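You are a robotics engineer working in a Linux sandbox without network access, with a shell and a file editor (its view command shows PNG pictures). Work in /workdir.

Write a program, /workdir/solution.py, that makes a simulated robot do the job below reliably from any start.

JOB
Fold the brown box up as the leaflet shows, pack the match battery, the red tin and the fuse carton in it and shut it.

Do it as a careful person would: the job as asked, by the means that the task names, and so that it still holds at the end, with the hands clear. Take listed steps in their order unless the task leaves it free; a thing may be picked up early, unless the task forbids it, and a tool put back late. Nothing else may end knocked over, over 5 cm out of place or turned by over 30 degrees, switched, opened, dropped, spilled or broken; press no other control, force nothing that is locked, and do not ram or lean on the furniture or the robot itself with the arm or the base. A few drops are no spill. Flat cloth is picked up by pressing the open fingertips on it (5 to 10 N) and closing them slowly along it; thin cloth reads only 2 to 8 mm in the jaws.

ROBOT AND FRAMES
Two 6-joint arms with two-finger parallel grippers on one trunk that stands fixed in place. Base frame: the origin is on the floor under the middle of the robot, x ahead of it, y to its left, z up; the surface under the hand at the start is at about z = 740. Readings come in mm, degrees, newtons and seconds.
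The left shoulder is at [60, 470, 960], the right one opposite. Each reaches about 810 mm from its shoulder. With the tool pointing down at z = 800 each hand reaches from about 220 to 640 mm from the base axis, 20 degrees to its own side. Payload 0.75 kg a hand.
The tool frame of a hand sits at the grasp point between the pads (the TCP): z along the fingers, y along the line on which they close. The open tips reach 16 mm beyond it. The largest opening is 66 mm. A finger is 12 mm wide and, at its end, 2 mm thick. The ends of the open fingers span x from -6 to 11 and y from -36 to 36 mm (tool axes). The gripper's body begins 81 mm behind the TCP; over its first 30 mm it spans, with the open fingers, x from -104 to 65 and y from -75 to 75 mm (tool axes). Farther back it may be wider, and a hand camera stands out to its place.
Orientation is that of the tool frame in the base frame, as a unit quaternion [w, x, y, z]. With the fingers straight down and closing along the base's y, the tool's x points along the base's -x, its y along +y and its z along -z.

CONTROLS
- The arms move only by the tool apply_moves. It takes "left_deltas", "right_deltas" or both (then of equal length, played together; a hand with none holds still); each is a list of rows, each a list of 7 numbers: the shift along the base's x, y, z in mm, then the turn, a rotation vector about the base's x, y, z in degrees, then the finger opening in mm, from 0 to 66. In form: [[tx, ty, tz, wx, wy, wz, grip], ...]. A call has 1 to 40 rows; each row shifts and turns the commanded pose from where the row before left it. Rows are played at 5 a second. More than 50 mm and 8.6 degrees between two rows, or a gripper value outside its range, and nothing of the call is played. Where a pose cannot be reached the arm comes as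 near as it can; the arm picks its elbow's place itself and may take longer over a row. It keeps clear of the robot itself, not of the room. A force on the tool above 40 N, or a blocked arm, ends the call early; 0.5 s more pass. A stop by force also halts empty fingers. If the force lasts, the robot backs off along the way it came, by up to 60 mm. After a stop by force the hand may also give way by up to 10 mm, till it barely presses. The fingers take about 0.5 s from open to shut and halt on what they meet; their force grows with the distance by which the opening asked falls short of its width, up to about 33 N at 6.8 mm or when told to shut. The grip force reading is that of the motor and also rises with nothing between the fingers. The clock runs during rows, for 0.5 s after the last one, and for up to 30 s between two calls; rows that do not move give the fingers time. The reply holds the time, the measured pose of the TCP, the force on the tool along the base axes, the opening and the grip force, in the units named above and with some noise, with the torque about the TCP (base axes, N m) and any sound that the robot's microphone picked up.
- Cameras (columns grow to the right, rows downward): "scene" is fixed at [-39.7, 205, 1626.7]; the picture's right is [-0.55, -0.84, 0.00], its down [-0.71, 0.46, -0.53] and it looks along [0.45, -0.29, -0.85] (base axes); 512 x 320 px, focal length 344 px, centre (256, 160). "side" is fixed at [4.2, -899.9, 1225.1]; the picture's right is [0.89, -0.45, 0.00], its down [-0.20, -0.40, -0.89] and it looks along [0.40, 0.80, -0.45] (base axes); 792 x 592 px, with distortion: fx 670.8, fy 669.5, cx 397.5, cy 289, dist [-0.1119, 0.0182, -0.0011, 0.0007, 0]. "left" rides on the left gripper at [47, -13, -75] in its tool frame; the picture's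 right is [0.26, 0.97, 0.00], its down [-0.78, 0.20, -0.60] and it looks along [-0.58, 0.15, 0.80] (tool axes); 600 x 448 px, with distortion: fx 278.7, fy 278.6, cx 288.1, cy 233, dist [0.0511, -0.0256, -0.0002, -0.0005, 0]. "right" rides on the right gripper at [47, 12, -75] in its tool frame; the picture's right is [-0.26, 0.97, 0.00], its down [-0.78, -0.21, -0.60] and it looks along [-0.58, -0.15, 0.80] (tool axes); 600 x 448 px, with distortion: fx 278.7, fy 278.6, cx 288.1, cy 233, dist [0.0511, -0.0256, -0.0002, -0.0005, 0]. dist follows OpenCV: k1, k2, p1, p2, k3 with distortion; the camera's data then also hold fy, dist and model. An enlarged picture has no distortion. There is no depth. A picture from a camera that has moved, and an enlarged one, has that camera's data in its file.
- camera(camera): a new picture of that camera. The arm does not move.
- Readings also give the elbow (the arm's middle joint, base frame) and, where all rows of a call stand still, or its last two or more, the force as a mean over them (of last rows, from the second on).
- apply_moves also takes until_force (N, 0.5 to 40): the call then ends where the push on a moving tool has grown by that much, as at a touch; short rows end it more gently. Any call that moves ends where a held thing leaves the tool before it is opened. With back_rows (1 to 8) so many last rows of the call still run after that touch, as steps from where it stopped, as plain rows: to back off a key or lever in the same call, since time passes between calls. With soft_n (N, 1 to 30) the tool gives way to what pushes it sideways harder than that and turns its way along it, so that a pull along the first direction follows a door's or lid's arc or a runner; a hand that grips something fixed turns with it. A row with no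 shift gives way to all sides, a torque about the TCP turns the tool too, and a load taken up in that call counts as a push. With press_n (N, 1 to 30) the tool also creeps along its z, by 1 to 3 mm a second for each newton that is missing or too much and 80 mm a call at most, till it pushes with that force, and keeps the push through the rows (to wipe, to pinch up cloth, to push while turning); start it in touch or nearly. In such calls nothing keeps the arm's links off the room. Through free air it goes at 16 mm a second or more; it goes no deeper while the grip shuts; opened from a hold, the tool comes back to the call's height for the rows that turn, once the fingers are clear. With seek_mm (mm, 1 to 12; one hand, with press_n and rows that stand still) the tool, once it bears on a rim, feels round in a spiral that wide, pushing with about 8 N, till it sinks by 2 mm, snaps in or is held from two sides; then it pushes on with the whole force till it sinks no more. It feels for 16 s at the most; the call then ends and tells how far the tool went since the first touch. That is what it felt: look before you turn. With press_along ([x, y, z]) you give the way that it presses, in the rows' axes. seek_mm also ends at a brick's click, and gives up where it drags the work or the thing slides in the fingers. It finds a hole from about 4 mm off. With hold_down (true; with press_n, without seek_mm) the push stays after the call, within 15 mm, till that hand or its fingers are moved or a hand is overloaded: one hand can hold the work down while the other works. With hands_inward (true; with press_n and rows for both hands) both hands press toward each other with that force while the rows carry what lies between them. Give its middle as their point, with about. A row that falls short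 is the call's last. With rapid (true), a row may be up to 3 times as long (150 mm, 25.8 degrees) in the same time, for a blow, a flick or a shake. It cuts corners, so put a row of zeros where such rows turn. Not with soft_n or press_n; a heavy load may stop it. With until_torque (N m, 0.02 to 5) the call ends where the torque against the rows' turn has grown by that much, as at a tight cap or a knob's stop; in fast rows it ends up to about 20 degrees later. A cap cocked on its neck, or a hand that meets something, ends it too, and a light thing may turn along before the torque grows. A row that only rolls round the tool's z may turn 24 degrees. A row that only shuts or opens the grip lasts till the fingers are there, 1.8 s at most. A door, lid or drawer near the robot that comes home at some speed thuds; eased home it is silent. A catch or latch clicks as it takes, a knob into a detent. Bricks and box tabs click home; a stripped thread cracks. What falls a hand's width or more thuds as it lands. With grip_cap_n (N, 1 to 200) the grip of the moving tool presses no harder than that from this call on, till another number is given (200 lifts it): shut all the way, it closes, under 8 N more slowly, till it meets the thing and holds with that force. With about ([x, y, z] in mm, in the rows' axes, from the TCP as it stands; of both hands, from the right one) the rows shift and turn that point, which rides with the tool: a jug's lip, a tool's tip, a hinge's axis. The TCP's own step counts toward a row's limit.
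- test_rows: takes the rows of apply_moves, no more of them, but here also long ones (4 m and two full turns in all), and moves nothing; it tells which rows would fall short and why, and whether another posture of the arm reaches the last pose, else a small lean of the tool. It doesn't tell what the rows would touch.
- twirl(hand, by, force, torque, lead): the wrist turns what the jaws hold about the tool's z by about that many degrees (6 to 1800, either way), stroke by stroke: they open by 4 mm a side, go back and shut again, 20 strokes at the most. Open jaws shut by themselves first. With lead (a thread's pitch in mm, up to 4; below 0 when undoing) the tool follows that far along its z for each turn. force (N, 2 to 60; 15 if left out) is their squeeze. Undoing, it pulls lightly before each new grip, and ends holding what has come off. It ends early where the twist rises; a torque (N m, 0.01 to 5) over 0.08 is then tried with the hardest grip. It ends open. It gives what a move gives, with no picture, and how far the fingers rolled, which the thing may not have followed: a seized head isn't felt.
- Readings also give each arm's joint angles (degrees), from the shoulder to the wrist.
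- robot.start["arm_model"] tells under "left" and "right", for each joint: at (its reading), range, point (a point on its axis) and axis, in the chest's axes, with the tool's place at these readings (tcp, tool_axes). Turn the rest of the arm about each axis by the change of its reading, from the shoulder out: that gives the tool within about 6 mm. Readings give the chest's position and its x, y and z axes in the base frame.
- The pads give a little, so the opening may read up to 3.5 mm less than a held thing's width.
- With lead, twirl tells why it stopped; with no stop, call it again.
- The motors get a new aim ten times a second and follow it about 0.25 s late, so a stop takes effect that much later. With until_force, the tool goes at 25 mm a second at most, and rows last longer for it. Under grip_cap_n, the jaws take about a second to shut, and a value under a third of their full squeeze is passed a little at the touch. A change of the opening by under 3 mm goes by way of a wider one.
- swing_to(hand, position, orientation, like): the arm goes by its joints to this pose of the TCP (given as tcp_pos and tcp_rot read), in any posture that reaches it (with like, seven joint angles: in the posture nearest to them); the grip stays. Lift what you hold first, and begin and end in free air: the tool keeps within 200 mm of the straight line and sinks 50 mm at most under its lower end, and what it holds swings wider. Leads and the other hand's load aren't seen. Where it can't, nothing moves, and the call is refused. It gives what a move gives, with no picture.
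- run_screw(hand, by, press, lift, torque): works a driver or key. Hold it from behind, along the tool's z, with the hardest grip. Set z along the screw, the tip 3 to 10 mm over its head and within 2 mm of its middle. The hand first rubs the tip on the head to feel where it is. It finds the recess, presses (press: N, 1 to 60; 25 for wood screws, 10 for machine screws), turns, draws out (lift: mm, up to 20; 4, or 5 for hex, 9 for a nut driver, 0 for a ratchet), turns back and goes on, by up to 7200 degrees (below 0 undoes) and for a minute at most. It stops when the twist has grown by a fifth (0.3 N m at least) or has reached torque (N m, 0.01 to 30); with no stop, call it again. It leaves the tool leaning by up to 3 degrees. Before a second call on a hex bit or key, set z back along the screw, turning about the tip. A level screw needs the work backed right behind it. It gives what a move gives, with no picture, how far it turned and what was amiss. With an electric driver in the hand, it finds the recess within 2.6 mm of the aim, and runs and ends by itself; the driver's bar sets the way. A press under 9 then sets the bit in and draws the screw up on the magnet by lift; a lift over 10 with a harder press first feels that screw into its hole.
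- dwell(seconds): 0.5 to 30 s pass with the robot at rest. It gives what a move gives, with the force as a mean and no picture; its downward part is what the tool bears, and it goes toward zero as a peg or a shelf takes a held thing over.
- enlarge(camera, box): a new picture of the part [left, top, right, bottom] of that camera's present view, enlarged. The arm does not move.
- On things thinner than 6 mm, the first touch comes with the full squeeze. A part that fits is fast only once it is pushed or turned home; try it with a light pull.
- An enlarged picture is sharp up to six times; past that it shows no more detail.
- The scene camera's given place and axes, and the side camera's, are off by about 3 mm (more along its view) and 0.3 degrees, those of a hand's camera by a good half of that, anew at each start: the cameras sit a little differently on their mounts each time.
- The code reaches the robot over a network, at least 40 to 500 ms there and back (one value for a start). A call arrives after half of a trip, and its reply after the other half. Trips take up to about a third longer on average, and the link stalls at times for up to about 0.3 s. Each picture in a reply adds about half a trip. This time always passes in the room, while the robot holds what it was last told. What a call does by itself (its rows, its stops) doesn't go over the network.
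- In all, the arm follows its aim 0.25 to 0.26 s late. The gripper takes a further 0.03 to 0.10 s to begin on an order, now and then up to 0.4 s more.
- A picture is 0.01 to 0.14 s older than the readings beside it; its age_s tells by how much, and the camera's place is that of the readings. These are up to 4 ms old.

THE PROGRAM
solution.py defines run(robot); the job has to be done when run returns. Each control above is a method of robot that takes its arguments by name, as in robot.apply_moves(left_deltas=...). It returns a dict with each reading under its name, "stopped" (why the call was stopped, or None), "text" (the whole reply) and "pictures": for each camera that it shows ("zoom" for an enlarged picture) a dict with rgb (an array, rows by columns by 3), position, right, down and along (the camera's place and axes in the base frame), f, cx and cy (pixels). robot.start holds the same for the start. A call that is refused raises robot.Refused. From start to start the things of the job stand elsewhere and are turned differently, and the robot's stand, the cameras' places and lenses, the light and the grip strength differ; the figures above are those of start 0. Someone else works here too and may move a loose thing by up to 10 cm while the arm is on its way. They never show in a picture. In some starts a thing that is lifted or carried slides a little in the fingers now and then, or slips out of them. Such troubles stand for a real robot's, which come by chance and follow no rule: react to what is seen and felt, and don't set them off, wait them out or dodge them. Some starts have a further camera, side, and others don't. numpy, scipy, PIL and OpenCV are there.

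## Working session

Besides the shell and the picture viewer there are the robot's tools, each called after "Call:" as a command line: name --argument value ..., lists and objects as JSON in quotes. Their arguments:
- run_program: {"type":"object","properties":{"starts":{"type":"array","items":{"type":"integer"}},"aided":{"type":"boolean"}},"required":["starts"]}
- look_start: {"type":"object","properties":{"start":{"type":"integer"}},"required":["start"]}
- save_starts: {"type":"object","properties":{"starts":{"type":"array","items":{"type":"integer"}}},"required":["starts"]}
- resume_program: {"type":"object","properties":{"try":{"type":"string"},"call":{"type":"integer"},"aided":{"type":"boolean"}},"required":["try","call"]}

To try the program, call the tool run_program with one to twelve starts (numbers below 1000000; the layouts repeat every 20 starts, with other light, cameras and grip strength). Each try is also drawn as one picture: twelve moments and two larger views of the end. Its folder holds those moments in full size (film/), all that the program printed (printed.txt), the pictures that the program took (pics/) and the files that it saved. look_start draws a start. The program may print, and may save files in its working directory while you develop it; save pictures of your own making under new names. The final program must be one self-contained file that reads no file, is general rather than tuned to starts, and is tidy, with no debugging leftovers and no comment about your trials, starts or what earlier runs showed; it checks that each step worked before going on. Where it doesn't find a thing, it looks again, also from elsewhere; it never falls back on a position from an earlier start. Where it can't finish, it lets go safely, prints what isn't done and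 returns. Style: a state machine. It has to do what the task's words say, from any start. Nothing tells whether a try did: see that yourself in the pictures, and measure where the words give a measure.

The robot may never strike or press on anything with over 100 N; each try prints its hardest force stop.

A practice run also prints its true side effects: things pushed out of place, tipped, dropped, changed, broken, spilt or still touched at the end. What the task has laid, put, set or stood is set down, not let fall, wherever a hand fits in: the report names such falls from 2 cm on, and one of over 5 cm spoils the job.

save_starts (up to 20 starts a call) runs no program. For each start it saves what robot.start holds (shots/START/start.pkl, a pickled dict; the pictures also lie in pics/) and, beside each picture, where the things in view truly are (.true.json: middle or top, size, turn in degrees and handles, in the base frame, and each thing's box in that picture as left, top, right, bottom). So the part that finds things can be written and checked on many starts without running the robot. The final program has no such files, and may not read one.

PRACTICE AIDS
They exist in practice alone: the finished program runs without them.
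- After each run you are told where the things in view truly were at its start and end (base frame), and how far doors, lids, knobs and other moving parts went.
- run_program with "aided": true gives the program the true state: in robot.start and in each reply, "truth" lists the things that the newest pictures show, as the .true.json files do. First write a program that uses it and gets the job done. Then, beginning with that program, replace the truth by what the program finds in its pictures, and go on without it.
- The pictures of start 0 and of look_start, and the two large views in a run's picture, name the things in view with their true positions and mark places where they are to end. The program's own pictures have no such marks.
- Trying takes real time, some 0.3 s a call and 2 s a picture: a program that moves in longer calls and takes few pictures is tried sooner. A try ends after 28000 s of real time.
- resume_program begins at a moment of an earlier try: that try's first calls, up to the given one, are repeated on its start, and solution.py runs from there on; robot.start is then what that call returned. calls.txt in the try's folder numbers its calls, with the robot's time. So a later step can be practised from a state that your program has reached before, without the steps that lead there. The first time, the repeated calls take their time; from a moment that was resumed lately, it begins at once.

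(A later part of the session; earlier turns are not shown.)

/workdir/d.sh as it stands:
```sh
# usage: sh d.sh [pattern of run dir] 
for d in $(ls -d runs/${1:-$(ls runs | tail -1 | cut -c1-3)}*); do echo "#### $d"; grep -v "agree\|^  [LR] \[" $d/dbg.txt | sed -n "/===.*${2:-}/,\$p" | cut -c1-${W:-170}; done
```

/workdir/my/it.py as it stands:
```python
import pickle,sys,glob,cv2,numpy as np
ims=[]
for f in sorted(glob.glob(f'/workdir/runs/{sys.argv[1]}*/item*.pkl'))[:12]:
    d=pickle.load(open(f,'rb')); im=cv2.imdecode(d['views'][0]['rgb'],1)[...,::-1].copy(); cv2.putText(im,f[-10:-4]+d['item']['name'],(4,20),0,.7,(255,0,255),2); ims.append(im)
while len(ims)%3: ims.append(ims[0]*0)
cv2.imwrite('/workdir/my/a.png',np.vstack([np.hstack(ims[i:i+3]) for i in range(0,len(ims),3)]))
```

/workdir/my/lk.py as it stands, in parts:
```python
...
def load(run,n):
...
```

```bash
cd /workdir && cat src/e_fold.py; ls runs/088_start38 | head -30; ls runs/088_start38/pics | sed -n 1,5p; sed -n 570,600p runs/088_start38/calls.txt | cut -c1-160
```

```text
# ---------------------------------------------------------------- folding

FRONT = ("front", "top", "inner")
LYING = 30.0      # below this angle only friction can lift a panel's edge


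class Crease:
    """One hand at a panel whose parent lies flat on the table.

    The inner fingertip stands in the crease and holds the parent down, while the hand rolls
    about it and the outer finger takes the panel's edge along. The card springs back after
    each roll, but less far, so that the next bite is deeper.
    """

    # To press a panel over: its angle, the opening and the hand's roll.
    WAY_DOWN = [(137, 28, 40), (144, 22, 38), (151, 22, 29), (158, 22, 21), (165, 22, 13), (172, 22, 5),
                (175, 22, 2)]

    def __init__(self, hand, box, name, along=0.0):
        panel = PANELS[name]
        self.hand, self.length = hand, panel.length
        self.out = box.way(*panel.outward)
        self.axis = np.cross(Z, self.out)
        self.line = box.at(*panel.pivot, CARD) + along * self.axis
        self.straight = hand.easiest(self.line + self.out * self.length / 2, upright(self.axis))
        self.side = np.sign(self.straight[:, 1] @ self.out)
        self.table = box.centre[2]

    def turn(self, roll):
        return turn_by(-roll * self.axis) @ self.straight

    def inner(self, gap):
        return TIP - self.side * (gap / 2 + 2) * Y

    def outer(self, gap):
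        return TIP + self.side * gap / 2 * Y

    @property
    def anchor(self):
        return self.hand.at(self.inner(self.hand.gap))

    def roll(self, angle, press, drag=0, twist=0, grip=None, swing=2, **options):
        goal = Goal(self.anchor, self.turn(angle), grip, -press * Z - drag * self.out,
                    -twist * self.axis, self.inner(self.hand.gap))
        done = self.hand.bear(goal, swing=swing, **options)
        self.note("roll")  #D
        return done

    def spread(self, gap, press, **options):
        """Open or close the fingers while the inner tip stays where it stands."""
        count = int(np.ceil(abs(gap - self.hand.gap) / 9))
        gaps = np.linspace(self.hand.gap, gap, count + 1)[1:]
        done = self.hand.bear(*[Goal(self.anchor, None, g, -press * Z, tool=self.inner(g))
                                for g in gaps], **options)
        self.note("spread")  #D
        return done

    def land(self, rest, confirm):
        """Stand the inner tip on the parent, with the outer one over the table beyond the edge."""
        hand, reach = self.hand, self.length * cos(rest)
        gap = min(OPEN, reach + 22)
        flat, inner, outer = -atan2(CARD, gap), self.inner(gap), self.outer(gap)
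        spot = self.line - (gap + 4 - reach) / 2 * self.out
        turn = self.turn(flat - 2.5 if rest < LYING else flat + 2.5)
        hand.travel(spot + 60 * Z, turn, gap, inner)
        confirm()
        hand.settle(spot + 9 * Z, turn, inner)
        if rest < LYING:
            hand.push(Goal(spot + 2 * Z, tool=inner), Goal(force=-14 * Z, tool=outer, rows=2))
            self.table = hand.at(outer)[2]
            self.note("table")  #D
        hand.push(Goal(spot, self.turn(flat + 2.5), tool=inner, rows=2),
                  Goal(force=-14 * Z, tool=inner, rows=2))
        hand.bear(Goal(self.anchor, self.turn(flat + 2.5), force=-14 * Z, tool=inner, rows=2))
        self.note("landed")  #D

    def holds_edge(self, gap):
        return self.hand.gap > gap - 9 and self.hand.squeeze > 5

    def break_in(self, top=50):
        """The first roll, from the flat, where friction alone holds the edge."""
        hand, gap, wide = self.hand, self.length - 2.5, self.hand.gap
        drop = self.anchor[2] - self.table - .3
        flat = -atan2(CARD - .3, gap) - atan2(drop - CARD + .3, wide)
        lowered = 2.5 - atan2(CARD, wide)
        for _ in range(3):
            above = hand.at(self.outer(wide))[2] - self.table
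            if above > .8:
                lowered -= atan2(above, wide)
                hand.push(Goal(None, self.turn(lowered), None, -14 * Z, tool=self.inner(wide)))
                self.note("lowered")  #D
        lowered -= atan2(CARD, gap) - atan2(CARD, wide)
        hand.push(Goal(None, self.turn(lowered), gap, -14 * Z, bearing=self.inner(gap), rows=2))
        self.note("bite")  #D
        if hand.gap > self.length + .5:
            hand.push(Goal(force=-6 * Z, bearing=self.inner(gap)), Goal(force=-6 * Z, bearing=self.inner(gap)))
            self.note("eased")  #D
        self.roll(flat, 26, drag=3)
        self.roll(flat + 2, 26, drag=4, twist=.1, grip=gap - 12, grip_cap_n=15)
        self.roll(flat + 9.5, 26, drag=7, twist=.3, swing=1.5)
        if self.holds_edge(gap):
            self.roll(22, 26, drag=7, twist=.4, swing=1.6, grip_cap_n=22)
        if self.holds_edge(gap):
            self.roll(top, 22, drag=5, twist=.3, swing=3)
        return self.holds_edge(gap)

    def let_back(self):
        """Let the panel spring back, and stand astride it again."""
        self.spread(self.length + 7, 14, grip_cap_n=FULL_GRIP)
        self.roll(-1, 14, swing=5)

    def stand_up(self, bitten):
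        """From astride a panel that stands off the table to a deep pinch on it."""
        hand, steep = self.hand, self.length * cos(44) - 4
        if bitten:
            self.let_back()
        for _ in range(3):
            self.spread(steep, 18, grip_cap_n=20)
            if hand.gap < steep + 2.5:
                self.spread(0, 10, grip_cap_n=26)
                hand.push(Goal(force=-10 * Z, rows=2))
                self.note("pinch")  #D
                if hand.gap < 12:
                    return hand.pinches
            self.roll(49, 18, drag=3, twist=.3, grip=hand.gap - 8, swing=3.5, grip_cap_n=18)
            self.let_back()
        return False

    def overbend(self, roll, seconds):
        """With a deep pinch, bend the panel past the upright and bring it back."""
        hand, height = self.hand, 6
        foot = hand.at()
        hand.push(Goal(foot, grip=12), grip_cap_n=FULL_GRIP)
        hand.push(Goal(foot + height * Z, self.turn(0)), Goal(grip=0, rows=2), friction=True)
        self.note("deep")  #D
        foot = hand.at() - height * Z

        def bent(angle, **load):
            return Goal(foot + height * (cos(angle) * Z - sin(angle) * self.out), self.turn(angle),
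                        **load)

        hand.push(*[bent(roll * part, force=-3 * Z, torque=-.3 * self.axis)
                    for part in (.25, .5, .75, 1)], swing=4, friction=True)
        hand.stay(seconds)
        self.note("over")  #D
        hand.push(*[bent(roll * part) for part in (.66, .33, 0)], friction=True)
        self.note("back")  #D

    def squash(self, angle):
        """From astride the upright panel, stand the inner tip well inside and press the panel over."""
        hand, inset, wide = self.hand, self.length + 2, self.inner(OPEN)
        foot = vec(*hand.at()[:2], self.line[2])
        spot = foot - inset * self.out
        hand.bear(Goal(foot + 7 * Z, self.turn(0), rows=2), Goal(grip=OPEN, rows=3),
                  grip_cap_n=FULL_GRIP)
        hand.move(Goal(spot + 6 * Z, self.turn(2), tool=wide, rows=2))
        hand.push(Goal(spot, tool=wide), Goal(force=-18 * Z, tool=wide, rows=2))
        self.note("wide")  #D
        anchor = self.anchor
        hinge = anchor + (inset - 2) * self.out - CARD / 2 * Z

        def on_panel(a, radius=None):
            radius = radius or inset * sin(min(a - 85, 44))
            return (hinge + radius * (cos(a) * self.out + sin(a) * Z)
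                    + CARD / 2 * (sin(a) * self.out - cos(a) * Z))

        def anchored(a):
            span = on_panel(a) - anchor
            gap = norm(span) - 2
            return Goal(anchor, self.turn(max(2, atan2(span[2], span @ self.out))), gap, -18 * Z,
                        tool=self.inner(gap))

        hand.bear(Goal(anchor, None, 58, -18 * Z, tool=self.inner(58)),
                  *[anchored(a) for a in (95, 110, 120, 130)], swing=4, persist=True)
        self.note("130")  #D
        hinge = hinge + hand.at(self.outer(hand.gap)) - on_panel(130)
        hand.push(*[Goal(on_panel(a), self.turn(roll), gap, -18 * Z, tool=self.outer(gap), rows=2)
                    for a, gap, roll in self.WAY_DOWN if a <= angle], swing=4, persist=True)
        self.note("squashed")  #D
        hand.bear(*[Goal(on_panel(a, 32), self.turn(roll), 16, tool=self.outer(16), rows=2)
                    for a, roll in ((135, 36), (115, 20), (95, 3))], persist=True)
        self.note("back")  #D

    def pinch(self, rest, height, confirm=lambda: None):
        """Take hold of a panel that stands, which also sets it upright."""
        hand, lean = self.hand, self.length * cos(rest) / 2 * self.out
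        hand.travel(self.line + lean + 70 * Z, self.turn(0), 50)
        confirm()
        hand.settle(self.line + lean + 58 * Z, self.turn(0), within=4)
        hand.move(Goal(self.line + lean + height * Z), Goal(self.line + height * Z, grip=20),
                  Goal(grip=0, rows=2), step=20)
        self.note("pinched")  #D
        return hand.pinches

    def hauled(self, box, there, height, lean):
        """The goal for a pinch on this wall that draws the box to another place."""
        point = self.line + height * (cos(lean) * Z - sin(lean) * self.out)
        return Goal(there.at(*box.local(point)), about_z(there.yaw - box.yaw) @ self.turn(lean))

    def leave(self):
        self.hand.let_go(max(44, self.hand.gap), 2)
        self.hand.rise(self.line[2] + 75)
        self.note("left")  #D


def twist_ear(hand, box, name, most=164):
    """Pinch an ear from above and swing it in, well past the square. Tells the angle that it keeps."""
    across, along = np.sign(PANELS[name].pivot)
    radius, height, rest = 48, 30, box.angle[name]
    hinge = box.at(102.5 * across, 83 * along, height)

    def swung(angle, flip, lift=0, **more):
        way = box.way(-across * sin(angle), along * cos(angle))
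        return Goal(hinge + radius * way + lift * Z, upright(flip * way), **more)

    def winding(flip):
        goals = [swung(angle, flip) for angle in np.linspace(-6, most, 10)]
        return abs(np.unwrap([hand.solve(goal.point, goal.turn)[5] for goal in goals], period=360)).max()

    flip = min((1, -1), key=winding)
    first = swung(rest - 6, flip)
    hand.travel(first.point + 32 * Z, first.turn, 44)
    hand.settle(first.point + 28 * Z, first.turn, within=3)
    hand.move(first, swung(rest - 2, flip, grip=20), Goal(grip=0, rows=2), step=14)
    note("held", hand)  #D
    angle = rest
    for stop in (80, 125, most):
        if hand.pinches and stop > angle:
            rest = max(rest, .7 * (angle - 24))
            hand.move(*[swung(a, flip, 2) for a in np.linspace(angle, stop, 6)[1:]], swing=7.5)
            angle = stop
            note("twisted", hand)  #D
    if hand.pinches:
        rest = 88
        hand.move(*[swung(a, flip, 1) for a in (135, 120, 105, 92)], swing=7.5)
    hand.move(Goal(grip=22, rows=2))
    hand.rise(hinge[2] + 45)
    note("let go", hand)  #D
    return rest


def press_on(hand, spot, turn, gap, force, confirm=lambda: None):
    """Stand both fingertips on a spot and press."""
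    hand.travel(spot + 30 * Z - 35 * turn[:, 2], turn, gap)
    confirm()
    hand.settle(spot + 12 * Z, turn, within=3)
    hand.push(Goal(spot + Z), Goal(force=-force * Z, rows=2))
    note("pressed", hand)  #D


def pin(hand, spot, toward, lean, gap):
    press_on(hand, spot, leaning(upright(toward), toward, lean), gap, 20)


def drag(hand, shift, force):
    """Draw the thing that the fingertips press on along the table."""
    first, turn = hand.at(), hand.actual(hand.aim)[1]
    stages = int(np.ceil(norm(shift) / 70))
    for part in [*(np.arange(stages) + 1) / stages, 1]:
        here = hand.at()
        way = (first + shift * part - here) * [1, 1, 0]
        if norm(way) > 5:
            push = force * (.4 * unit(way) - Z)
            hand.bear(Goal(here, force=push, rows=2), Goal(here + way, turn, force=push),
                      step=10, friction=True)
            note("dragged", hand)  #D
    hand.bear(Goal(hand.at(), force=-.6 * force * Z, rows=2))
    hand.let_go()
    hand.rise(first[2] + 65)


class Roll:
    """The left hand rolls the front wall over the ears, and the right one presses its tabs home."""

    ALONG = 52
    # The angles of the front, top and inner wall, the outer finger's height, the push down and inward.
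    WAY_OVER = [((70, 7, 72), 38, 0, 3), ((81, 5, 68), 38, 0, 3), ((88, 5, 68), 38, 0, 2.5),
                ((89, 8, 84), 33, 5, 1), ((90, 10, 98), 25, 8, 1), ((90, 11, 110), 16, 12, 1),
                ((90, 13, 118), 14, 12, 1), ((90, 22, 122), 14, 11, 1), ((90, 34, 124), 14, 9, 1),
                ((90, 47, 123), 14, 7, 1), ((90, 58, 122), 14, 6, 0)]

    def __init__(self, link, box):
        self.link, self.left, self.right, self.box = link, link.left, link.right, box
        self.out = box.way(0, 1)
        self.straight = self.left.easiest(box.at(0, 86, 20), upright(box.way(1, 0)))
        self.side = np.sign(self.straight[:, 1] @ self.out)

    def on(self, angles, name, v):
        return self.box.bent(**dict(zip(FRONT, angles))).on(name, self.ALONG, v, 0)

    def bearing(self, angles):
        """Where the finger nearer the box's middle bears on the inner wall."""
        return self.on(angles, "inner", np.interp(angles[0], (65, 90), (179, 185)))

    def pushing(self, angles, lean, gap, force=(0, 0, 0), rows=1):
        return Goal(self.bearing(angles), leaning(self.straight, -self.out, lean), gap,
                    force, tool=TIP - self.side * gap / 2 * Y, rows=rows)

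    def astride(self, angles, height, down, inward):
        span = self.on(angles, "front", 86.5 + height) - self.bearing(angles)
        return self.pushing(angles, atan2(-span[2], span @ self.out), norm(span) + np.interp(sum(angles), (180, 200, 215, 240), (0, 2, 2, -2)),
                            -down * Z - inward * self.out, 3)

    def push_up(self):
        """Get under the inner wall from behind, and push the front wall up by it."""
        hand, rest = self.left, vec(*[self.box.angle[name] for name in FRONT])

        def lean(angles):
            return np.clip(176 - sum(angles), 12, 42)

        first, slope = self.pushing(rest, lean(rest), 0), max(90, rest.sum())
        behind = first.point + 18 * (sin(slope) * self.out - cos(slope) * Z)
        hand.travel(behind, first.turn, 0, first.tool)
        hand.settle(behind, first.turn, first.tool, within=2.5)
        note("behind", hand, first.tool)  #D
        hand.move(first, step=5)
        way = [(front, 9, max(rest[1:].sum(), np.interp(front, (0, 13, 32), (58, 77, 90))) - 9)
               for front in np.linspace(rest[0] + 2, max(55, rest[0] + 6), 12)]
        gaps = np.interp(range(12), (3, 11), (0, OPEN))
        for part in np.split(np.arange(12), 3):
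            hand.move(*[self.pushing(way[i], lean(way[i]), gaps[i]) for i in part], step=5, swing=3)
            note("up", hand, self.pushing(way[0], 0, hand.gap).tool); say("     plan", np.round(way[part[-1]]), self.box.local(self.bearing(way[part[-1]])))  #D
        hand.move(self.pushing(way[-1], 42, OPEN), swing=4)
        note("behind the front", hand, self.pushing(way[0], 0, hand.gap).tool)  #D

    def roll_over(self):
        """Tells whether the fingers close on the doubled wall."""
        for goal in self.WAY_OVER:
            g = self.astride(*goal)
            self.left.push(g, persist=True)
            note("roll", self.left, self.pushing(goal[0], 0, self.left.gap).tool); say("     plan", goal, self.box.local(g.point), round(g.grip))  #D
        self.left.push(Goal(grip=0, rows=3))
        note("rolled", self.left)  #D
        return 4 < self.left.gap < 14

    def lock(self):
        """Tells whether the tabs clicked home."""
        left, right, clicks = self.left, self.right, self.link.clicks
        spot, turn = self.box.at(-86, 82, 57), leaning(upright(self.out), self.out, 20)
        right.move(Goal(self.box.at(-92, -35, 85), turn, 10), Goal(spot + 20 * Z))
        right.settle(spot + 8 * Z, turn)
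        left.push(Goal(grip=0, rows=5), grip_cap_n=9)
        right.push(Goal(spot))
        for force in (36, 42, 50, 58):
            right.bear(Goal(vec(*spot[:2], right.at()[2]), turn, force=-25 * Z, rows=2))
            right.push(Goal(force=-force * Z), Goal(force=-force * Z, rows=2))
            note(f"press {force}", right)  #D
            if self.link.clicks == clicks and force < 50:
                left.bear(Goal(left.at() - 3 * Z, force=-16 * Z, rows=3))
                note("draw", left)  #D
            if self.link.clicks > clicks:
                break
        right.let_go(rise=10)
        right.rise(TABLE + 110)
        return self.link.clicks > clicks
calls.txt
cp0000.pkl
cp0034.pkl
cp0069.pkl
cp0111.pkl
cp0151.pkl
cp0203.pkl
cp0262.pkl
cp0298.pkl
cp0350.pkl
cp0421.pkl
cp0464.pkl
cp0494.pkl
cp0537.pkl
cp0571.pkl
cp0585.pkl
cp0623.pkl
cp0661.pkl
cp0699.pkl
cp0737.pkl
cp0775.pkl
cp0813.pkl
cp0851.pkl
cp0889.pkl
dbg.txt
film
film.png
item22.pkl
item24.pkl
item25.pkl
000_left.json
000_left.png
000_right.json
000_right.png
000_scene.json
570 993.2 s apply_moves
571 993.5 s camera
572 996.5 s apply_moves
573 999.0 s apply_moves
574 999.3 s camera
575 1000.9 s apply_moves
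576 1001.2 s camera
577 1003.9 s apply_moves
578 1004.1 s camera
579 1006.1 s apply_moves
580 1006.4 s camera
581 1007.7 s apply_moves
582 1009.5 s apply_moves
583 1012.8 s apply_moves
584 1014.6 s apply_moves
585 1016.0 s apply_moves
586 1018.6 s apply_moves
587 1018.8 s camera
588 1020.4 s apply_moves
589 1020.6 s camera
590 1023.3 s apply_moves
591 1023.6 s camera
592 1025.1 s apply_moves
593 1025.4 s camera
594 1027.6 s apply_moves
595 1027.9 s camera
596 1029.9 s apply_moves
597 1030.2 s camera
598 1030.6 s camera
599 1031.0 s camera
600 1033.4 s apply_moves
```

```bash
cd /workdir && python3 my/it.py 088_start38; ls runs/088_start38/pics | sed -n 1,400p | grep -E "^5(7[6-9]|8|9)" ; cat my/ri.py; cat my/base.py
```

```text
590_right.json
590_right.png
592_right.json
592_right.png
594_right.json
594_right.png
__name__='x'
exec(open('/workdir/my/lk.py').read())
for run in sys.argv[1:]:
  d=sorted(glob.glob(f'/workdir/runs/{run}*'))[0]; link=Link(FakeRobot(pickle.load(open(d+'/start.pkl','rb'))))
  for f in sorted(glob.glob(d+'/item*.pkl')):
    L=pickle.load(open(f,'rb')); link.left.errors,link.right.errors=L['errors']; s=L['views'][0]
    v=View(dict(rgb=cv2.imdecode(s['rgb'],1),f=1,cx=0,cy=0,position=[0,0,0],right=X,down=Y,along=Z))
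    for k in('focal','middle','distortion','place','axes','joints'): setattr(v,k,s[k])
    v.hand=link.left; it=Item(**L['item']); line=f'{run} {f[-6:-4]} {it.colour:6}'
    for name,size,col in (("b",(96,34,19),"plain"),("t",(50,50,22),"red"),("c",(62,42,21),"yellow")):
        o=Item(name,size,col,(0,0),it.centre.copy(),0)
        _,g=search(o,[v],130,[0] if o.round else range(0,180,10),3); sc,g=search(g,[v],12,[0] if o.round else range(-8,9,2),1)
        line+=f' | {name} {sc:.2f} {g.centre[:2].round()}'+('*' if col==it.colour else ' ')
    print(line)
import pickle,sys,time,glob,json
exec(''.join(open(f'/workdir/src/{f}').read() for f in('a_geom.py','b_blank.py','c_arm.py','d_sight.py')))
np.set_printoptions(precision=2,suppress=True,linewidth=200)
class FakeRobot:
    def __init__(s,start): s.start=start
def box_of(truth):
    T={t['name']:t for t in truth}; t=T['brown box']
    return Box(vec(*t['centre'][:2],740),t['yaw']%360-180)
def truth_of(k):
    T={}
    for f in glob.glob(f'/workdir/shots/{k}/pics/*.true.json'):
        d=json.load(open(f)); d=d if isinstance(d,list) else d.get('things',d)
        for t in d: T[t['name']]=t
    return T
```

View /workdir/my/a.png

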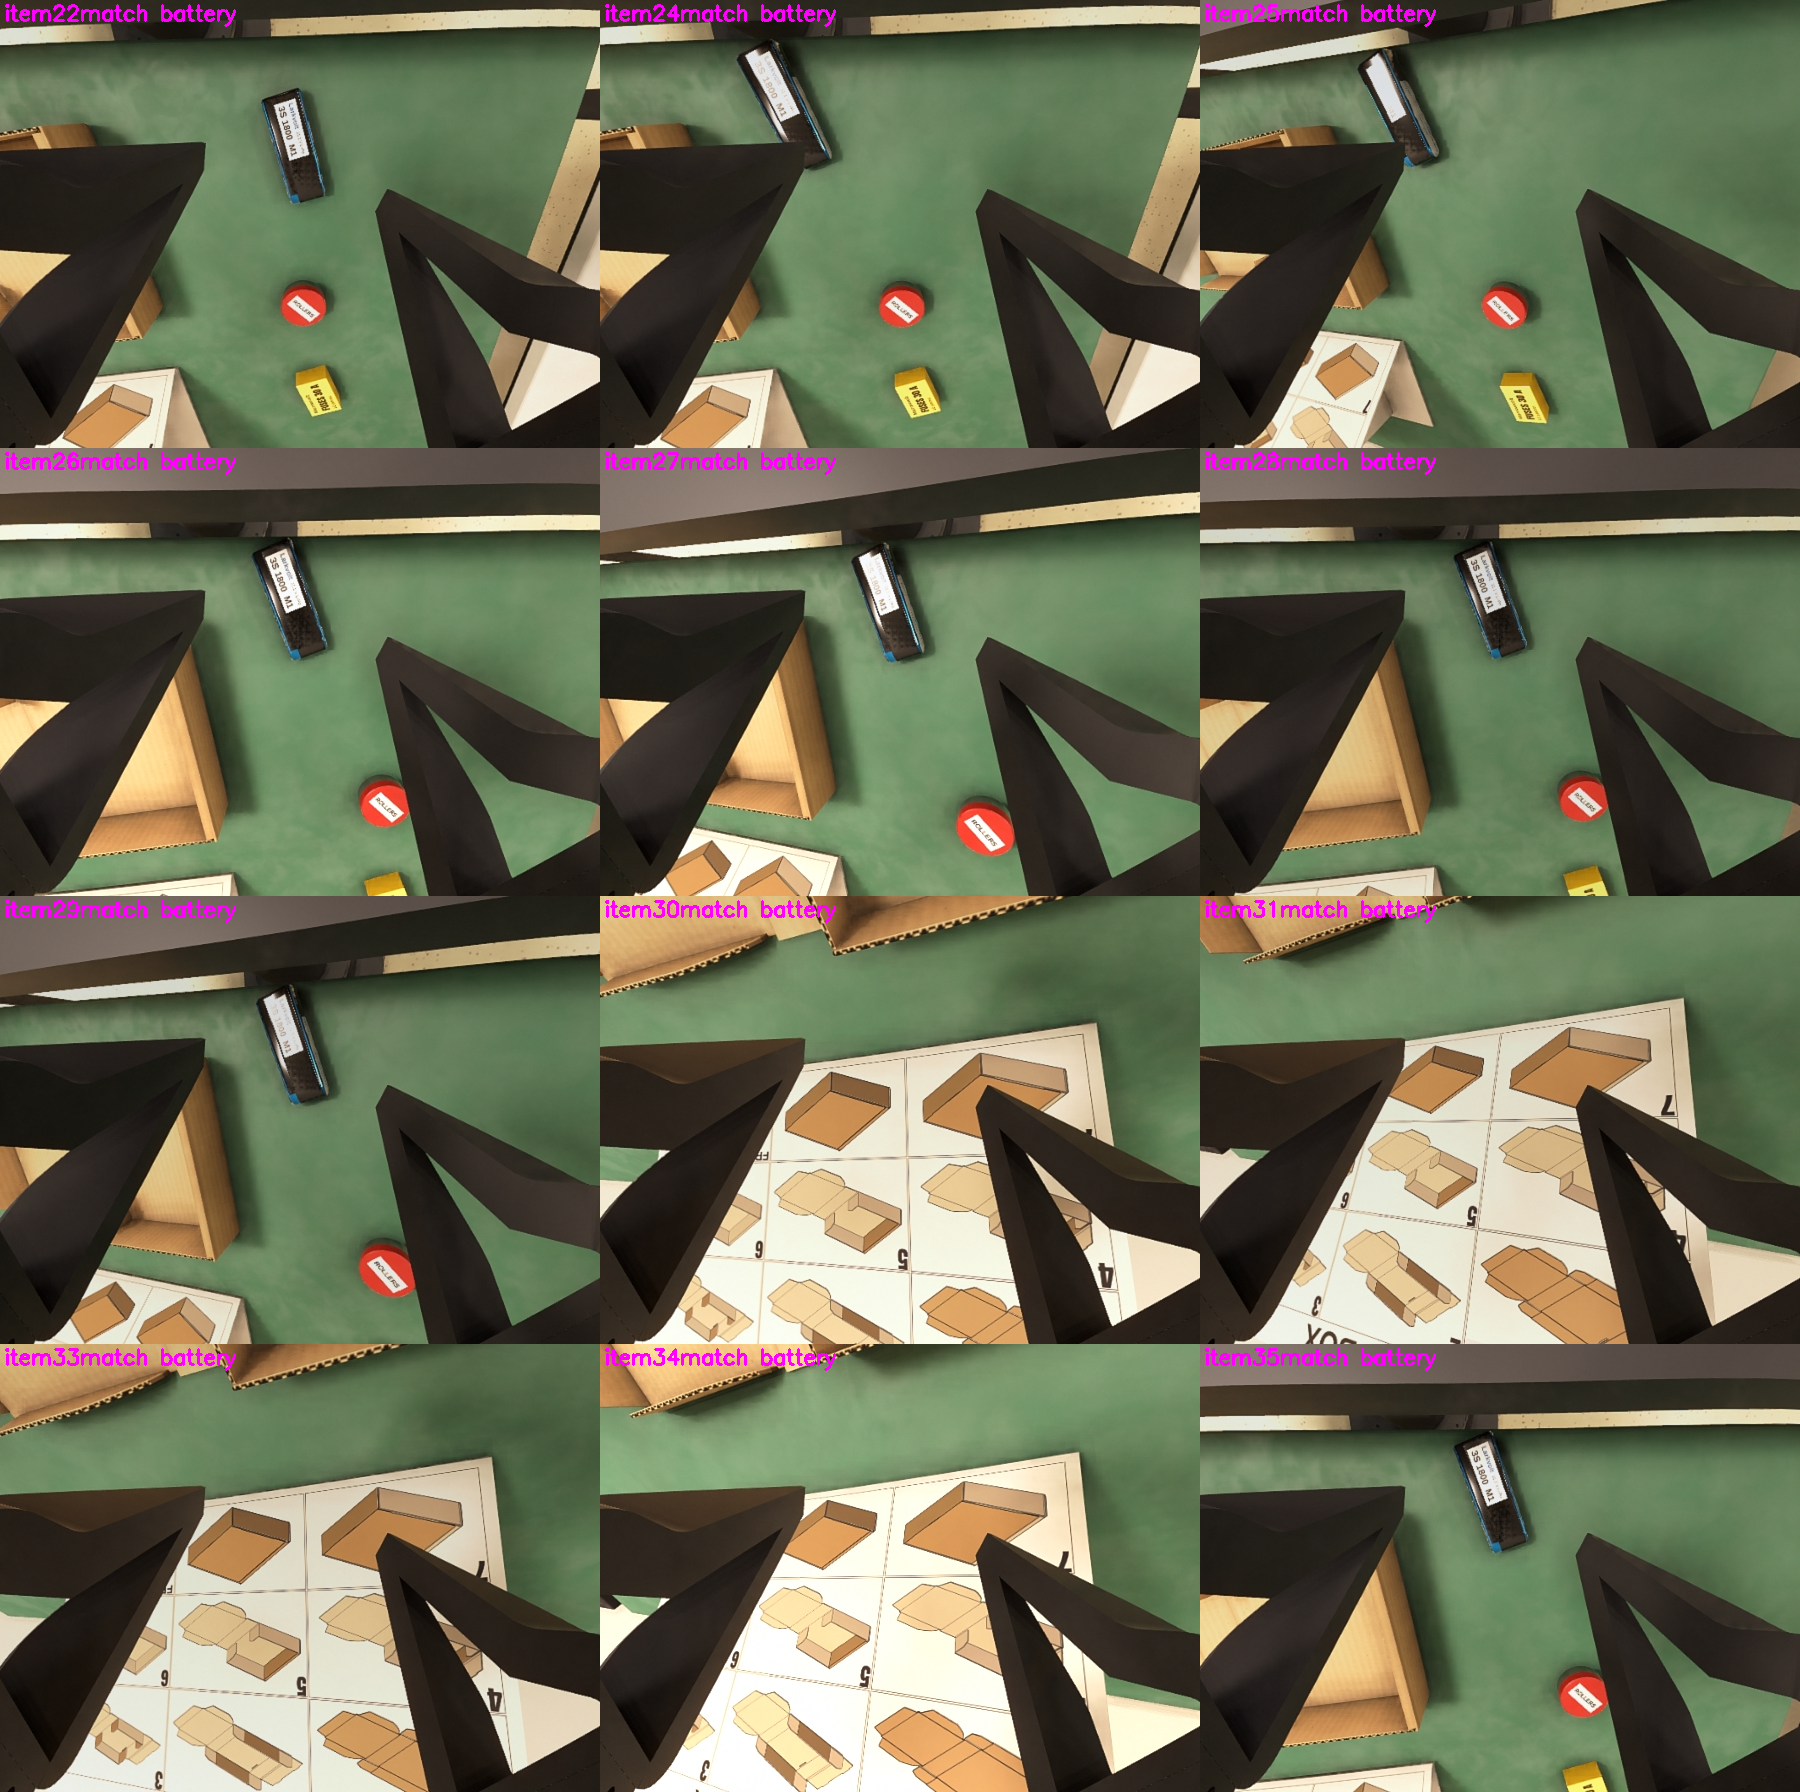

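```bash
cd /workdir && cat my/lk.py; ls shots | head -50; ls shots/1000/pics; ls runs | tail -30; ls runs/*/item*.pkl | wc -l; python3 - <<'E'
import json,glob,cv2,numpy as np
ims=[]
for k in range(1000,1020):
    best=None
    for f in glob.glob(f'/workdir/shots/{k}/pics/*.true.json'):
        d=json.load(open(f)); d=d if isinstance(d,list) else d.get('things',d)
        for t in d:
            if 'batt' in t['name'] and 'box' in t:
                l,tp,r,b=t['box']; a=(r-l)*(b-tp)
                if not best or a>best[0]: best=(a,f.replace('.true.json','.png'),t['box'])
    if not best: print(k,'none'); ims.append(np.zeros((200,200,3),np.uint8)); continue
    im=cv2.imread(best[1]); l,tp,r,b=best[2]; cx,cy=(l+r)/2,(tp+b)/2; s=int(max(r-l,b-tp)*1.4)
    ims.append(cv2.resize(cv2.getRectSubPix(im,(s,s),(cx,cy)),(200,200)))
cv2.imwrite('/workdir/my/a.png',np.vstack([np.hstack(ims[i:i+5]) for i in range(0,20,5)]))
E
```

```text
# python3 my/lk.py RUN N [N...] : draws looks with the fitted box; load(run,n) gives views, guess, loose, sight
exec(open('/workdir/my/base.py').read())
def say(*a): pass
def load(run,n):
    d=sorted(glob.glob(f'/workdir/runs/{run}*'))[0]; L=pickle.load(open(f'{d}/look{n:02d}.pkl','rb'))
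    link=Link(FakeRobot(pickle.load(open(d+'/start.pkl','rb')))); sight=Sight(link); sight.doubt=L['doubt']
    link.left.errors,link.right.errors=L['errors']; views=[]
    for s in L['views']:
        v=View(dict(rgb=cv2.imdecode(s['rgb'],1),f=1,cx=0,cy=0,position=[0,0,0],right=X,down=Y,along=Z))
        for k in('focal','middle','distortion','place','axes','joints'): setattr(v,k,s[k])
        v.hand=s['hand'] and getattr(link,s['hand']); views.append(v)
    return L,views,sight
def draw(v,box):
    im=v.rgb[...,::-1].copy(); c=np.uint8(v.mat[...,None]*[0,110,0]+v.card[...,None]*[70,120,170]+v.plain[...,None]*[255,200,200])
    for i in(im,c):
        for a in box.corners():
            p=v.project((a[:,None]+np.arange(4)[:,None]/4*(np.roll(a,-1,0)-a)[:,None]).reshape(-1,3)); cv2.polylines(i,[np.int32(p*16)],True,(255,0,255),1,cv2.LINE_AA,4)
    return np.hstack([im,c])
if __name__=='__main__':
    ims=[]
    for n in sys.argv[2:]:
        L,views,sight=load(sys.argv[1],int(n)); box=Box(**(L['box'] or L['guess'])); print(n,L['loose'],sight.agreement(box,views))
        ims+=[cv2.resize(draw(v,box),(900,336),interpolation=cv2.INTER_AREA) for v in views]
    if len(ims)%2: ims.append(ims[0]*0)
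    cv2.imwrite('/workdir/my/a.png',np.vstack([np.hstack(ims[i:i+2]) for i in range(0,len(ims),2)]))
0
1
10
1000
1001
1002
1003
1004
1005
1006
1007
1008
1009
1010
1011
1012
1014
1015
1016
1017
1018
1019
11
12
13
14
15
16
17
18
19
2
3
33
4
5
6
7
8
9
000_left.json
000_left.png
000_left.true.json
000_right.json
000_right.png
000_right.true.json
000_scene.json
000_scene.png
000_scene.true.json
000_side.json
000_side.png
000_side.true.json
063_start15
064_start15
065_start15
066_start13
066_start9
067_start13
067_start9
068_start13
068_start9
069_start9
070_start9
071_start9
072_start9
073_start9
074_start9
075_start9
076_start9
077_start9
078_start9
079_start9
080_start9
081_start9
082_start9
083_start9
084_start33
086_start33
087_start36
088_start25
088_start34
088_start38
156
1013 none
```

View /workdir/my/a.png

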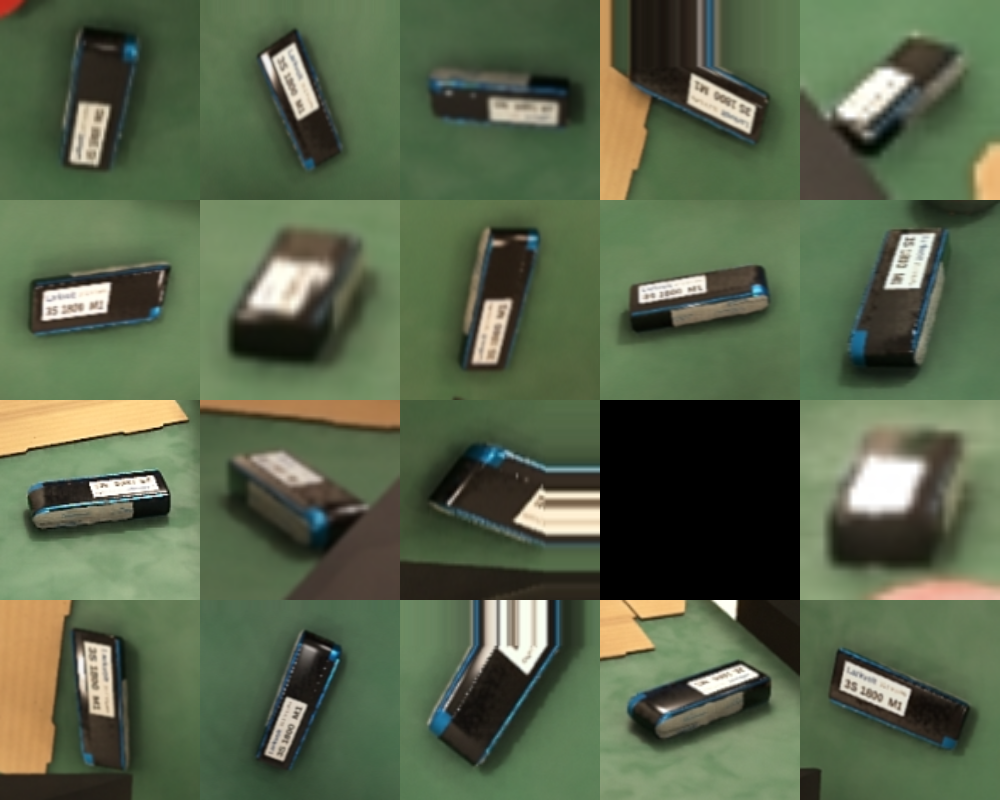

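```bash
cd /workdir && for r in 088_start25 088_start34 088_start38; do echo "### $r"; grep -E "^=====|TROUBLE|FAILED" runs/$r/dbg.txt | awk '{printf "%s; ", $0}' | sed 's/===== //g' | cut -c1-1200; echo; grep -E "SPOT|glance|scan" runs/$r/dbg.txt | head -24; done; W=170 sh d.sh 088_start34 SHUT
```

```text
### 088_start25
0 0.0 FIND; 34 59.5 MAKE_ROOM; 67 113.8 MAKE_ROOM; 81 136.3 MAKE_ROOM; 96 162.4 MAKE_ROOM; 96 162.4 FAR_SIDE; 140 247.9 FAR_SIDE; 179 317.5 NEAR_SIDE; 235 420.9 EARS; 294 552.0 CREASE_INNER; 330 623.9 FRONT; 399 744.0 FAR_WING; 439 826.0 NEAR_WING; 494 937.4 FLAP; 528 1008.6 PACK; 556 1057.0 PACK; 570 1080.6 PACK; 585 1104.4 PACK; 597 1123.8 SHUT; 

scan match battery 0.33 [266. 194. 740.] 105
scan red tin 0.76 [390.  86. 740.] 0
scan fuse carton 0.86 [474. 130. 740.] 60
56 SPOT 3 match battery 0.82 [269. 190. 740.] -71 TRUE [261.0, 189.0, 749.0] -71.0 0
   glance 0.74 [0. 0. 0.]
69 SPOT 4 red tin 0.93 [393.  88. 740.] 0 TRUE [385.0, 86.0, 751.0] -81.0 0
   glance 0.92 [0. 0. 0.]
83 SPOT 5 fuse carton 1.05 [478. 133. 740.] 72 TRUE [470.0, 131.0, 750.0] 71.0 0
   glance 0.80 [2. 0. 0.]
543 SPOT 21 match battery 0.87 [267. 270. 740.] 0 TRUE [260.0, 268.0, 749.0] 0.0 0
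   glance 0.77 [0. 0. 0.]
558 SPOT 22 red tin 0.95 [528. 269. 740.] 0 TRUE [521.0, 268.0, 751.0] -81.0 0
   glance 0.90 [0. 0. 0.]
572 SPOT 23 fuse carton 0.98 [409. 270. 740.] 0 TRUE [402.0, 268.0, 750.0] -1.0 0
   glance 1.15 [0. 0. 0.]
597 SPOT 25 match battery 0.74 [366.3  15.1 743. ] 8 TRUE [359.0, 14.0, 752.0] 7.0 0
597 SPOT 26 red tin 0.88 [316.5  69.9 743. ] 8 TRUE [309.0, 69.0, 754.0] -81.0 0
597 SPOT 27 fuse carton 1.09 [393.8  76.7 743. ] 10 TRUE [388.0, 75.0, 753.0] 8.0 0
### 088_start34
0 0.0 FIND; 34 59.4 MAKE_ROOM; 67 109.2 MAKE_ROOM; 80 129.3 MAKE_ROOM; 80 129.3 FAR_SIDE; 121 204.9 NEAR_SIDE; 174 299.9 EARS; 234 424.6 CREASE_INNER; 270 493.4 FRONT; 337 603.5 FAR_WING; 356 632.4 FAR_WING; 397 711.6 NEAR_WING; 455 817.2 FLAP; 500 904.6 PACK; 518 935.6 PACK; 532 960.7 PACK; 545 981.1 PACK; 557 999.3 SHUT; 

scan match battery 0.44 [254. 294. 740.] 90
scan red tin 0.57 [274. 154. 740.] 0
scan fuse carton 0.79 [390. 178. 740.] 45
56 SPOT 3 red tin 0.81 [276. 155. 740.] 0 TRUE [275.0, 155.0, 751.0] 15.0 0
   glance 0.88 [0. 0. 0.]
69 SPOT 4 fuse carton 0.80 [392. 178. 740.] 47 TRUE [390.0, 178.0, 750.0] 43.0 0
   glance 1.07 [2. 0. 0.]
507 SPOT 20 match battery 0.67 [255. 297. 740.] 86 TRUE [254.0, 297.0, 749.0] 85.0 0
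   glance 0.60 [0. 0. 0.]
520 SPOT 21 red tin 0.77 [533. 263. 740.] 0 TRUE [531.0, 260.0, 751.0] 14.0 0
   glance 0.85 [-2.  0.  0.]
534 SPOT 22 fuse carton 0.78 [388. 267. 740.] -8 TRUE [387.0, 267.0, 750.0] -4.0 0
   glance 1.00 [2. 2. 0.]
557 SPOT 24 match battery 0.55 [362.    4.5 743. ] 8 TRUE [361.0, 4.0, 752.0] 7.0 0
557 SPOT 25 red tin 0.84 [313.5  57.5 743. ] 8 TRUE [312.0, 57.0, 754.0] 14.0 0
557 SPOT 26 fuse carton 1.07 [394.8  70.9 743. ] 14 TRUE [393.0, 69.0, 753.0] 11.0 0
### 088_start38
0 0.0 FIND; 34 55.9 MAKE_ROOM; 69 106.8 FAR_SIDE; 111 183.6 FAR_SIDE; 151 247.4 NEAR_SIDE; 203 337.4 EARS; 262 457.1 CREASE_INNER; 298 523.3 FRONT; 350 608.9 FRONT; 421 718.5 FAR_WING; 464 801.5 NEAR_WING; 494 848.6 NEAR_WING; 537 931.8 FLAP; 571 993.2 PACK; TROUBLE the match battery was missed; 585 1016.0 PACK; TROUBLE the match battery is not to be seen; 623 1056.5 PACK; TROUBLE the match battery is not to be seen; 661 1096.3 PACK; TROUBLE the match battery is not to be seen; 699 1135.8 PACK; TROUBLE the match battery is not to be seen; 737 1178.1 PACK; TROUBLE the match battery is not to be seen; 775 1218.7 PACK; TROUBLE the match battery is not to be seen; 813 1259.6 PACK; TROUBLE the match battery is not to be seen; 851 1300.2 PACK; TROUBLE the match battery is not to be seen; 889 1340.9 PACK; 

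scan match battery 0.44 [270. 286. 740.] 15
scan red tin 0.70 [442. 294. 740.] 0
scan fuse carton 0.71 [582. 314. 740.] 15
578 SPOT 22 match battery 0.89 [271. 289. 740.] 15 TRUE [269.0, 285.0, 749.0] 15.0 0
   glance 0.81 [2. 0. 0.]
591 SPOT 24 match battery 0.31 [348. 418. 740.] 65 TRUE [235.0, 197.0, 749.0] 20.0 0
593 SPOT 25 match battery 0.41 [237. 202. 740.] 21 TRUE [235.0, 197.0, 749.0] 20.0 0
scan match battery 0.34 [234. 198. 740.] 15
601 SPOT 26 match battery 0.47 [238. 200. 740.] 19 TRUE [235.0, 197.0, 749.0] 20.0 0
603 SPOT 27 match battery 0.41 [237. 201. 740.] 19 TRUE [235.0, 197.0, 749.0] 20.0 0
scan match battery 0.44 [234. 198. 740.] 15
611 SPOT 28 match battery 0.47 [238. 200. 740.] 21 TRUE [235.0, 197.0, 749.0] 20.0 0
613 SPOT 29 match battery 0.44 [238. 201. 740.] 21 TRUE [235.0, 197.0, 749.0] 20.0 0
scan match battery 0.32 [582. -26. 740.] 75
621 SPOT 30 match battery 0.29 [598.   2. 740.] -33 TRUE [235.0, 197.0, 749.0] 20.0 0
623 SPOT 31 match battery 0.30 [586.  -6. 740.] -81 TRUE [235.0, 197.0, 749.0] 20.0 0
629 SPOT 33 match battery 0.29 [598.   1. 740.] -33 TRUE [235.0, 197.0, 749.0] 20.0 0
631 SPOT 34 match battery 0.31 [587. -11. 740.] -79 TRUE [235.0, 197.0, 749.0] 20.0 0
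scan match battery 0.34 [234. 198. 740.] 15
639 SPOT 35 match battery 0.48 [239. 200. 740.] 21 TRUE [235.0, 197.0, 749.0] 20.0 0
641 SPOT 36 match battery 0.43 [237. 200. 740.] 21 TRUE [235.0, 197.0, 749.0] 20.0 0
scan match battery 0.44 [234. 198. 740.] 15
649 SPOT 37 match battery 0.46 [239. 200. 740.] 21 TRUE [235.0, 197.0, 749.0] 20.0 0
651 SPOT 38 match battery 0.42 [237. 201. 740.] 19 TRUE [235.0, 197.0, 749.0] 20.0 0
#### runs/088_start34
===== 557 999.3 SHUT
561 1008.5 L held [103.2  45.9  43.7] F [-5.  4.  4.] g 1.8 29.8  | 356 42 7
565 1015.3   pinched in [-2.4 18.6] out [ 1.8 18.6] phi 0 F [ 4. -5.  1.] g 2.2 29.6 flap:90 | 356 42 7
566 1019.1 R lifted [   4.9 -171.8  206.9] F [ -9. -10.  -2.] g 2.2 29.8 fbe:87 lid:15 flap:59 | 360 43 8
568 1023.7 R let go [  -7.8 -294.7  164.8] F [-1. -0. -4.] g 35.8 0.0 lid:-1 flap:67 | 358 44 7
570 1027.4 R behind [  -0.1 -329.7   33.1] F [-5. -0.  4.] g 0.0 23.9  | 358 44 7
571 1031.4 R raised [   1.5 -148.4  156.4] F [-1. -2. -3.] g 0.0 23.7 back:62 lid:10 | 358 44 7
572 1034.5 R over [  3.5   4.5 114.9] F [-5. -6.  2.] g 0.0 23.5 fbe:90 back:90 lid:56 | 358 44 7
573 1037.5 R away [  -4.3 -284.7  145.6] F [ 3. -0.  2.] g 0.0 23.5 fbe:85 lid:24 | 358 44 7
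575 1040.6 R low [  -0.4 -200.5   29.6] F [-5. -2.  4.] g 0.0 23.2 back:39 nbe:85 | 358 44 7
576 1044.2 R back up [  3.7 -87.9  55.8] F [-6. -5.  4.] g 0.0 23.7 fbe:90 back:89 nbe:90 | 358 44 7
577 1046.2 R open [   3.3 -100.7   41.1] F [ 2. -1.  2.] g 31.9 0.0 back:87 lid:28 | 359 47 6
578 1047.9 R fold [  2.1 -84.9  46.9] F [ 1. -2.  4.] g 36.6 0.0 back:90 lid:33 | 359 47 5
579 1049.5 R fold [  2.2 -74.9  53.3] F [-0. -3. -3.] g 48.7 0.1 lid:48 | 359 48 5
580 1051.3 R fold [  0.8 -67.5  56. ] F [-1. -3. -2.] g 57.5 0.1 lid:55 | 358 48 5
581 1052.9 R fold [  0.6 -66.8  55.7] F [-2. -5.  0.] g 57.5 0.1 lid:59 | 358 48 5
   brace -83.36248277727262
587 1063.0 L tuck [ -0.4 101.7 135.8] F [ 4. -9. -0.] g 65.7 0.1 lid:54 flap:60 | 354 56 5
588 1064.4 L tuck [  0.5 113.9 113.1] F [ 2. -4.  2.] g 65.8 0.4 lid:63 | 354 57 5
589 1066.0 L tuck [  1.2  87.5 109.9] F [ 5. -6. -1.] g 38.9 1.1 back:84 lid:69 flap:82 | 354 62 5
590 1067.9 L tuck [  1.1  80.1 104.8] F [ 4. -5. -1.] g 34.3 0.8 flap:91 | 354 56 6
591 1069.9 L tuck [  1.   72.4 100. ] F [ 2. -1. -4.] g 28.8 2.5 flap:111 | 354 55 6
592 1071.8 L tuck [ 0.6 68.1 95.5] F [-2.  6.  3.] g 28.3 3.6 lid:71 flap:122 | 355 54 6
593 1073.2 L tuck [-2.1 72.2 64.4] F [2. 1. 2.] g 29.4 2.6 back:86 lid:81 flap:124 | 353 53 7
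594 1075.0 L tuck [-4.  79.1 56.6] F [2. 0. 2.] g 31.1 0.4 lid:83 flap:112 | 352 53 7
595 1077.4 L tuck [-2.6 94.2 78.2] F [-3.  6.  2.] g 35.9 0.0 flap:92 | 352 53 7
596 1079.0 L tuck [ 0.3 96.1 54.8] F [ 0. -1.  6.] g 35.9 0.0 lid:92 flap:87 | 352 53 7
597 1080.4 L home [ 0.4 78.3 54.6] F [ 3. -6. 14.] g 35.8 0.0  | 352 53 7
601 1087.5 R withdrawn [   3.  -255.1  173. ] F [ 0. -0. -4.] g 57.7 0.1  | 352 53 7
606 1094.0 LOOK 27 fs:90 ns:90 ffe:83 nfe:81 fbe:82 nbe:88 front:89 top:67 inner:102 back:88 lid:88 fw:93 nw:94 flap:69 | 352.6 53.0 7.7   TRUE fs:89 ffe:90 fbe:89 front:
```

```bash
cd /workdir && W=170 sh d.sh 088_start25 SHUT; cat runs/088_start34/printed.txt | tail -5; ls runs/088_start34 | grep -v pkl; ls runs/088_start34/film
```

```text
#### runs/088_start25
===== 597 1123.8 SHUT
604 1135.8 L held [104.1  45.   43.4] F [-5.  3.  4.] g 1.6 33.1  | 355 52 8
607 1142.3   pinched in [-1.2 18.4] out [ 2.6 18.4] phi -0 F [ 4. -6.  2.] g 1.8 33.1 flap:89 | 355 51 8
608 1146.1 R lifted [   5.  -173.8  207.5] F [ -9. -12.  -1.] g 1.8 33.2 fbe:87 lid:16 flap:59 | 358 52 8
610 1151.4 R let go [  -3.1 -290.7  164.1] F [ 2. -0. -3.] g 35.8 0.1 lid:2 flap:66 | 356 52 7
612 1155.2 R behind [   1.  -330.3   32.6] F [-4. -1.  4.] g 0.0 26.4  | 356 52 7
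613 1159.4 R raised [   3.4 -150.   158.5] F [-2. -3. -3.] g 0.0 25.9 back:60 lid:13 | 356 52 7
614 1162.4 R over [  2.6   4.1 110.1] F [-5. -7.  3.] g 0.0 25.8 fbe:90 back:90 lid:59 | 356 52 7
615 1165.7 R away [  -5.9 -283.6  144.1] F [ 4.  0. -0.] g 0.0 26.0 fbe:86 lid:25 | 356 52 7
617 1168.9 R low [  -0.8 -199.2   32. ] F [-5. -2.  3.] g 0.0 25.9 back:40 nbe:85 | 356 52 7
618 1172.6 R back up [  4.6 -87.8  55.6] F [-7. -5.  6.] g 0.0 25.5 fbe:90 back:90 nbe:90 | 357 52 7
619 1174.7 R open [  4.2 -99.6  42.8] F [3. 0. 3.] g 32.1 0.5 back:88 lid:31 | 357 55 6
620 1176.4 R fold [  2.2 -86.   46.8] F [ 1. -3.  3.] g 36.9 0.0 back:90 lid:33 | 357 57 6
621 1178.1 R fold [  2.5 -75.   53. ] F [ 1. -4. -4.] g 48.9 0.1 lid:50 | 357 57 6
622 1179.8 R fold [  0.6 -67.6  54.6] F [ 1. -3. -2.] g 56.9 0.0 lid:58 | 357 57 6
623 1181.5 R fold [  0.4 -66.6  56.2] F [-2. -7.  1.] g 57.5 0.1 flap:62 | 357 57 6
   brace -82.52521012364979
628 1191.2 L tuck [ -0.7 103.  131.8] F [ 5. -8. -1.] g 65.7 0.0 lid:55 flap:57 | 353 66 6
629 1192.6 L tuck [ -0.7 114.  113.3] F [ 4. -7. -1.] g 65.8 0.1 lid:63 | 353 66 6
630 1194.1 L tuck [  1.   89.9 106.8] F [ 4. -5. -1.] g 38.9 0.9 back:87 lid:67 flap:79 | 353 70 6
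631 1195.7 L tuck [  1.   80.6 106.1] F [ 4. -4. -0.] g 35.5 0.7 back:85 lid:70 flap:90 | 353 67 6
632 1197.2 L tuck [ 1.3 74.6 99.3] F [ 5. -1. -2.] g 29.6 1.4 flap:109 | 353 66 6
633 1199.2 L tuck [ 1.  67.9 95. ] F [-1.  6.  2.] g 29.1 2.4 flap:122 | 354 64 6
634 1200.8 L tuck [-0.7 72.8 64.8] F [0. 1. 4.] g 28.7 2.3 back:87 lid:81 flap:124 | 353 63 7
635 1202.3 L tuck [-2.6 79.9 58.4] F [1. 0. 4.] g 30.7 2.9 back:88 flap:111 | 353 63 7
636 1204.8 L tuck [-2.3 92.8 79.2] F [-3.  5.  1.] g 35.8 0.2 flap:94 | 353 63 7
637 1206.5 L tuck [-0.1 98.5 54.4] F [-0. -2.  3.] g 35.8 0.2 back:90 lid:90 flap:90 | 353 63 7
638 1208.0 L home [ 0.2 81.9 52.4] F [ 3. -4. 10.] g 35.5 0.0  | 353 63 7
642 1215.4 R withdrawn [   1.7 -253.2  173.4] F [ 2.  1. -4.] g 57.9 0.0  | 353 64 7
647 1222.4 LOOK 28 fs:92 ns:89 ffe:82 nfe:81 fbe:85 nbe:86 front:88 top:71 inner:101 back:92 lid:83 fw:95 nw:94 flap:75 | 360.5 63.4 7.0   TRUE fs:90 fbe:90 ffe:90 back:9
The box is folded, packed and shut.
calls.txt
dbg.txt
film
film.png
pics
printed.txt
solution.py
00_0s.png
01_32s.png
02_80s.png
03_111s.png
04_177s.png
05_247s.png
06_381s.png
07_526s.png
08_651s.png
09_763s.png
10_943s.png
11_1098s.png
```

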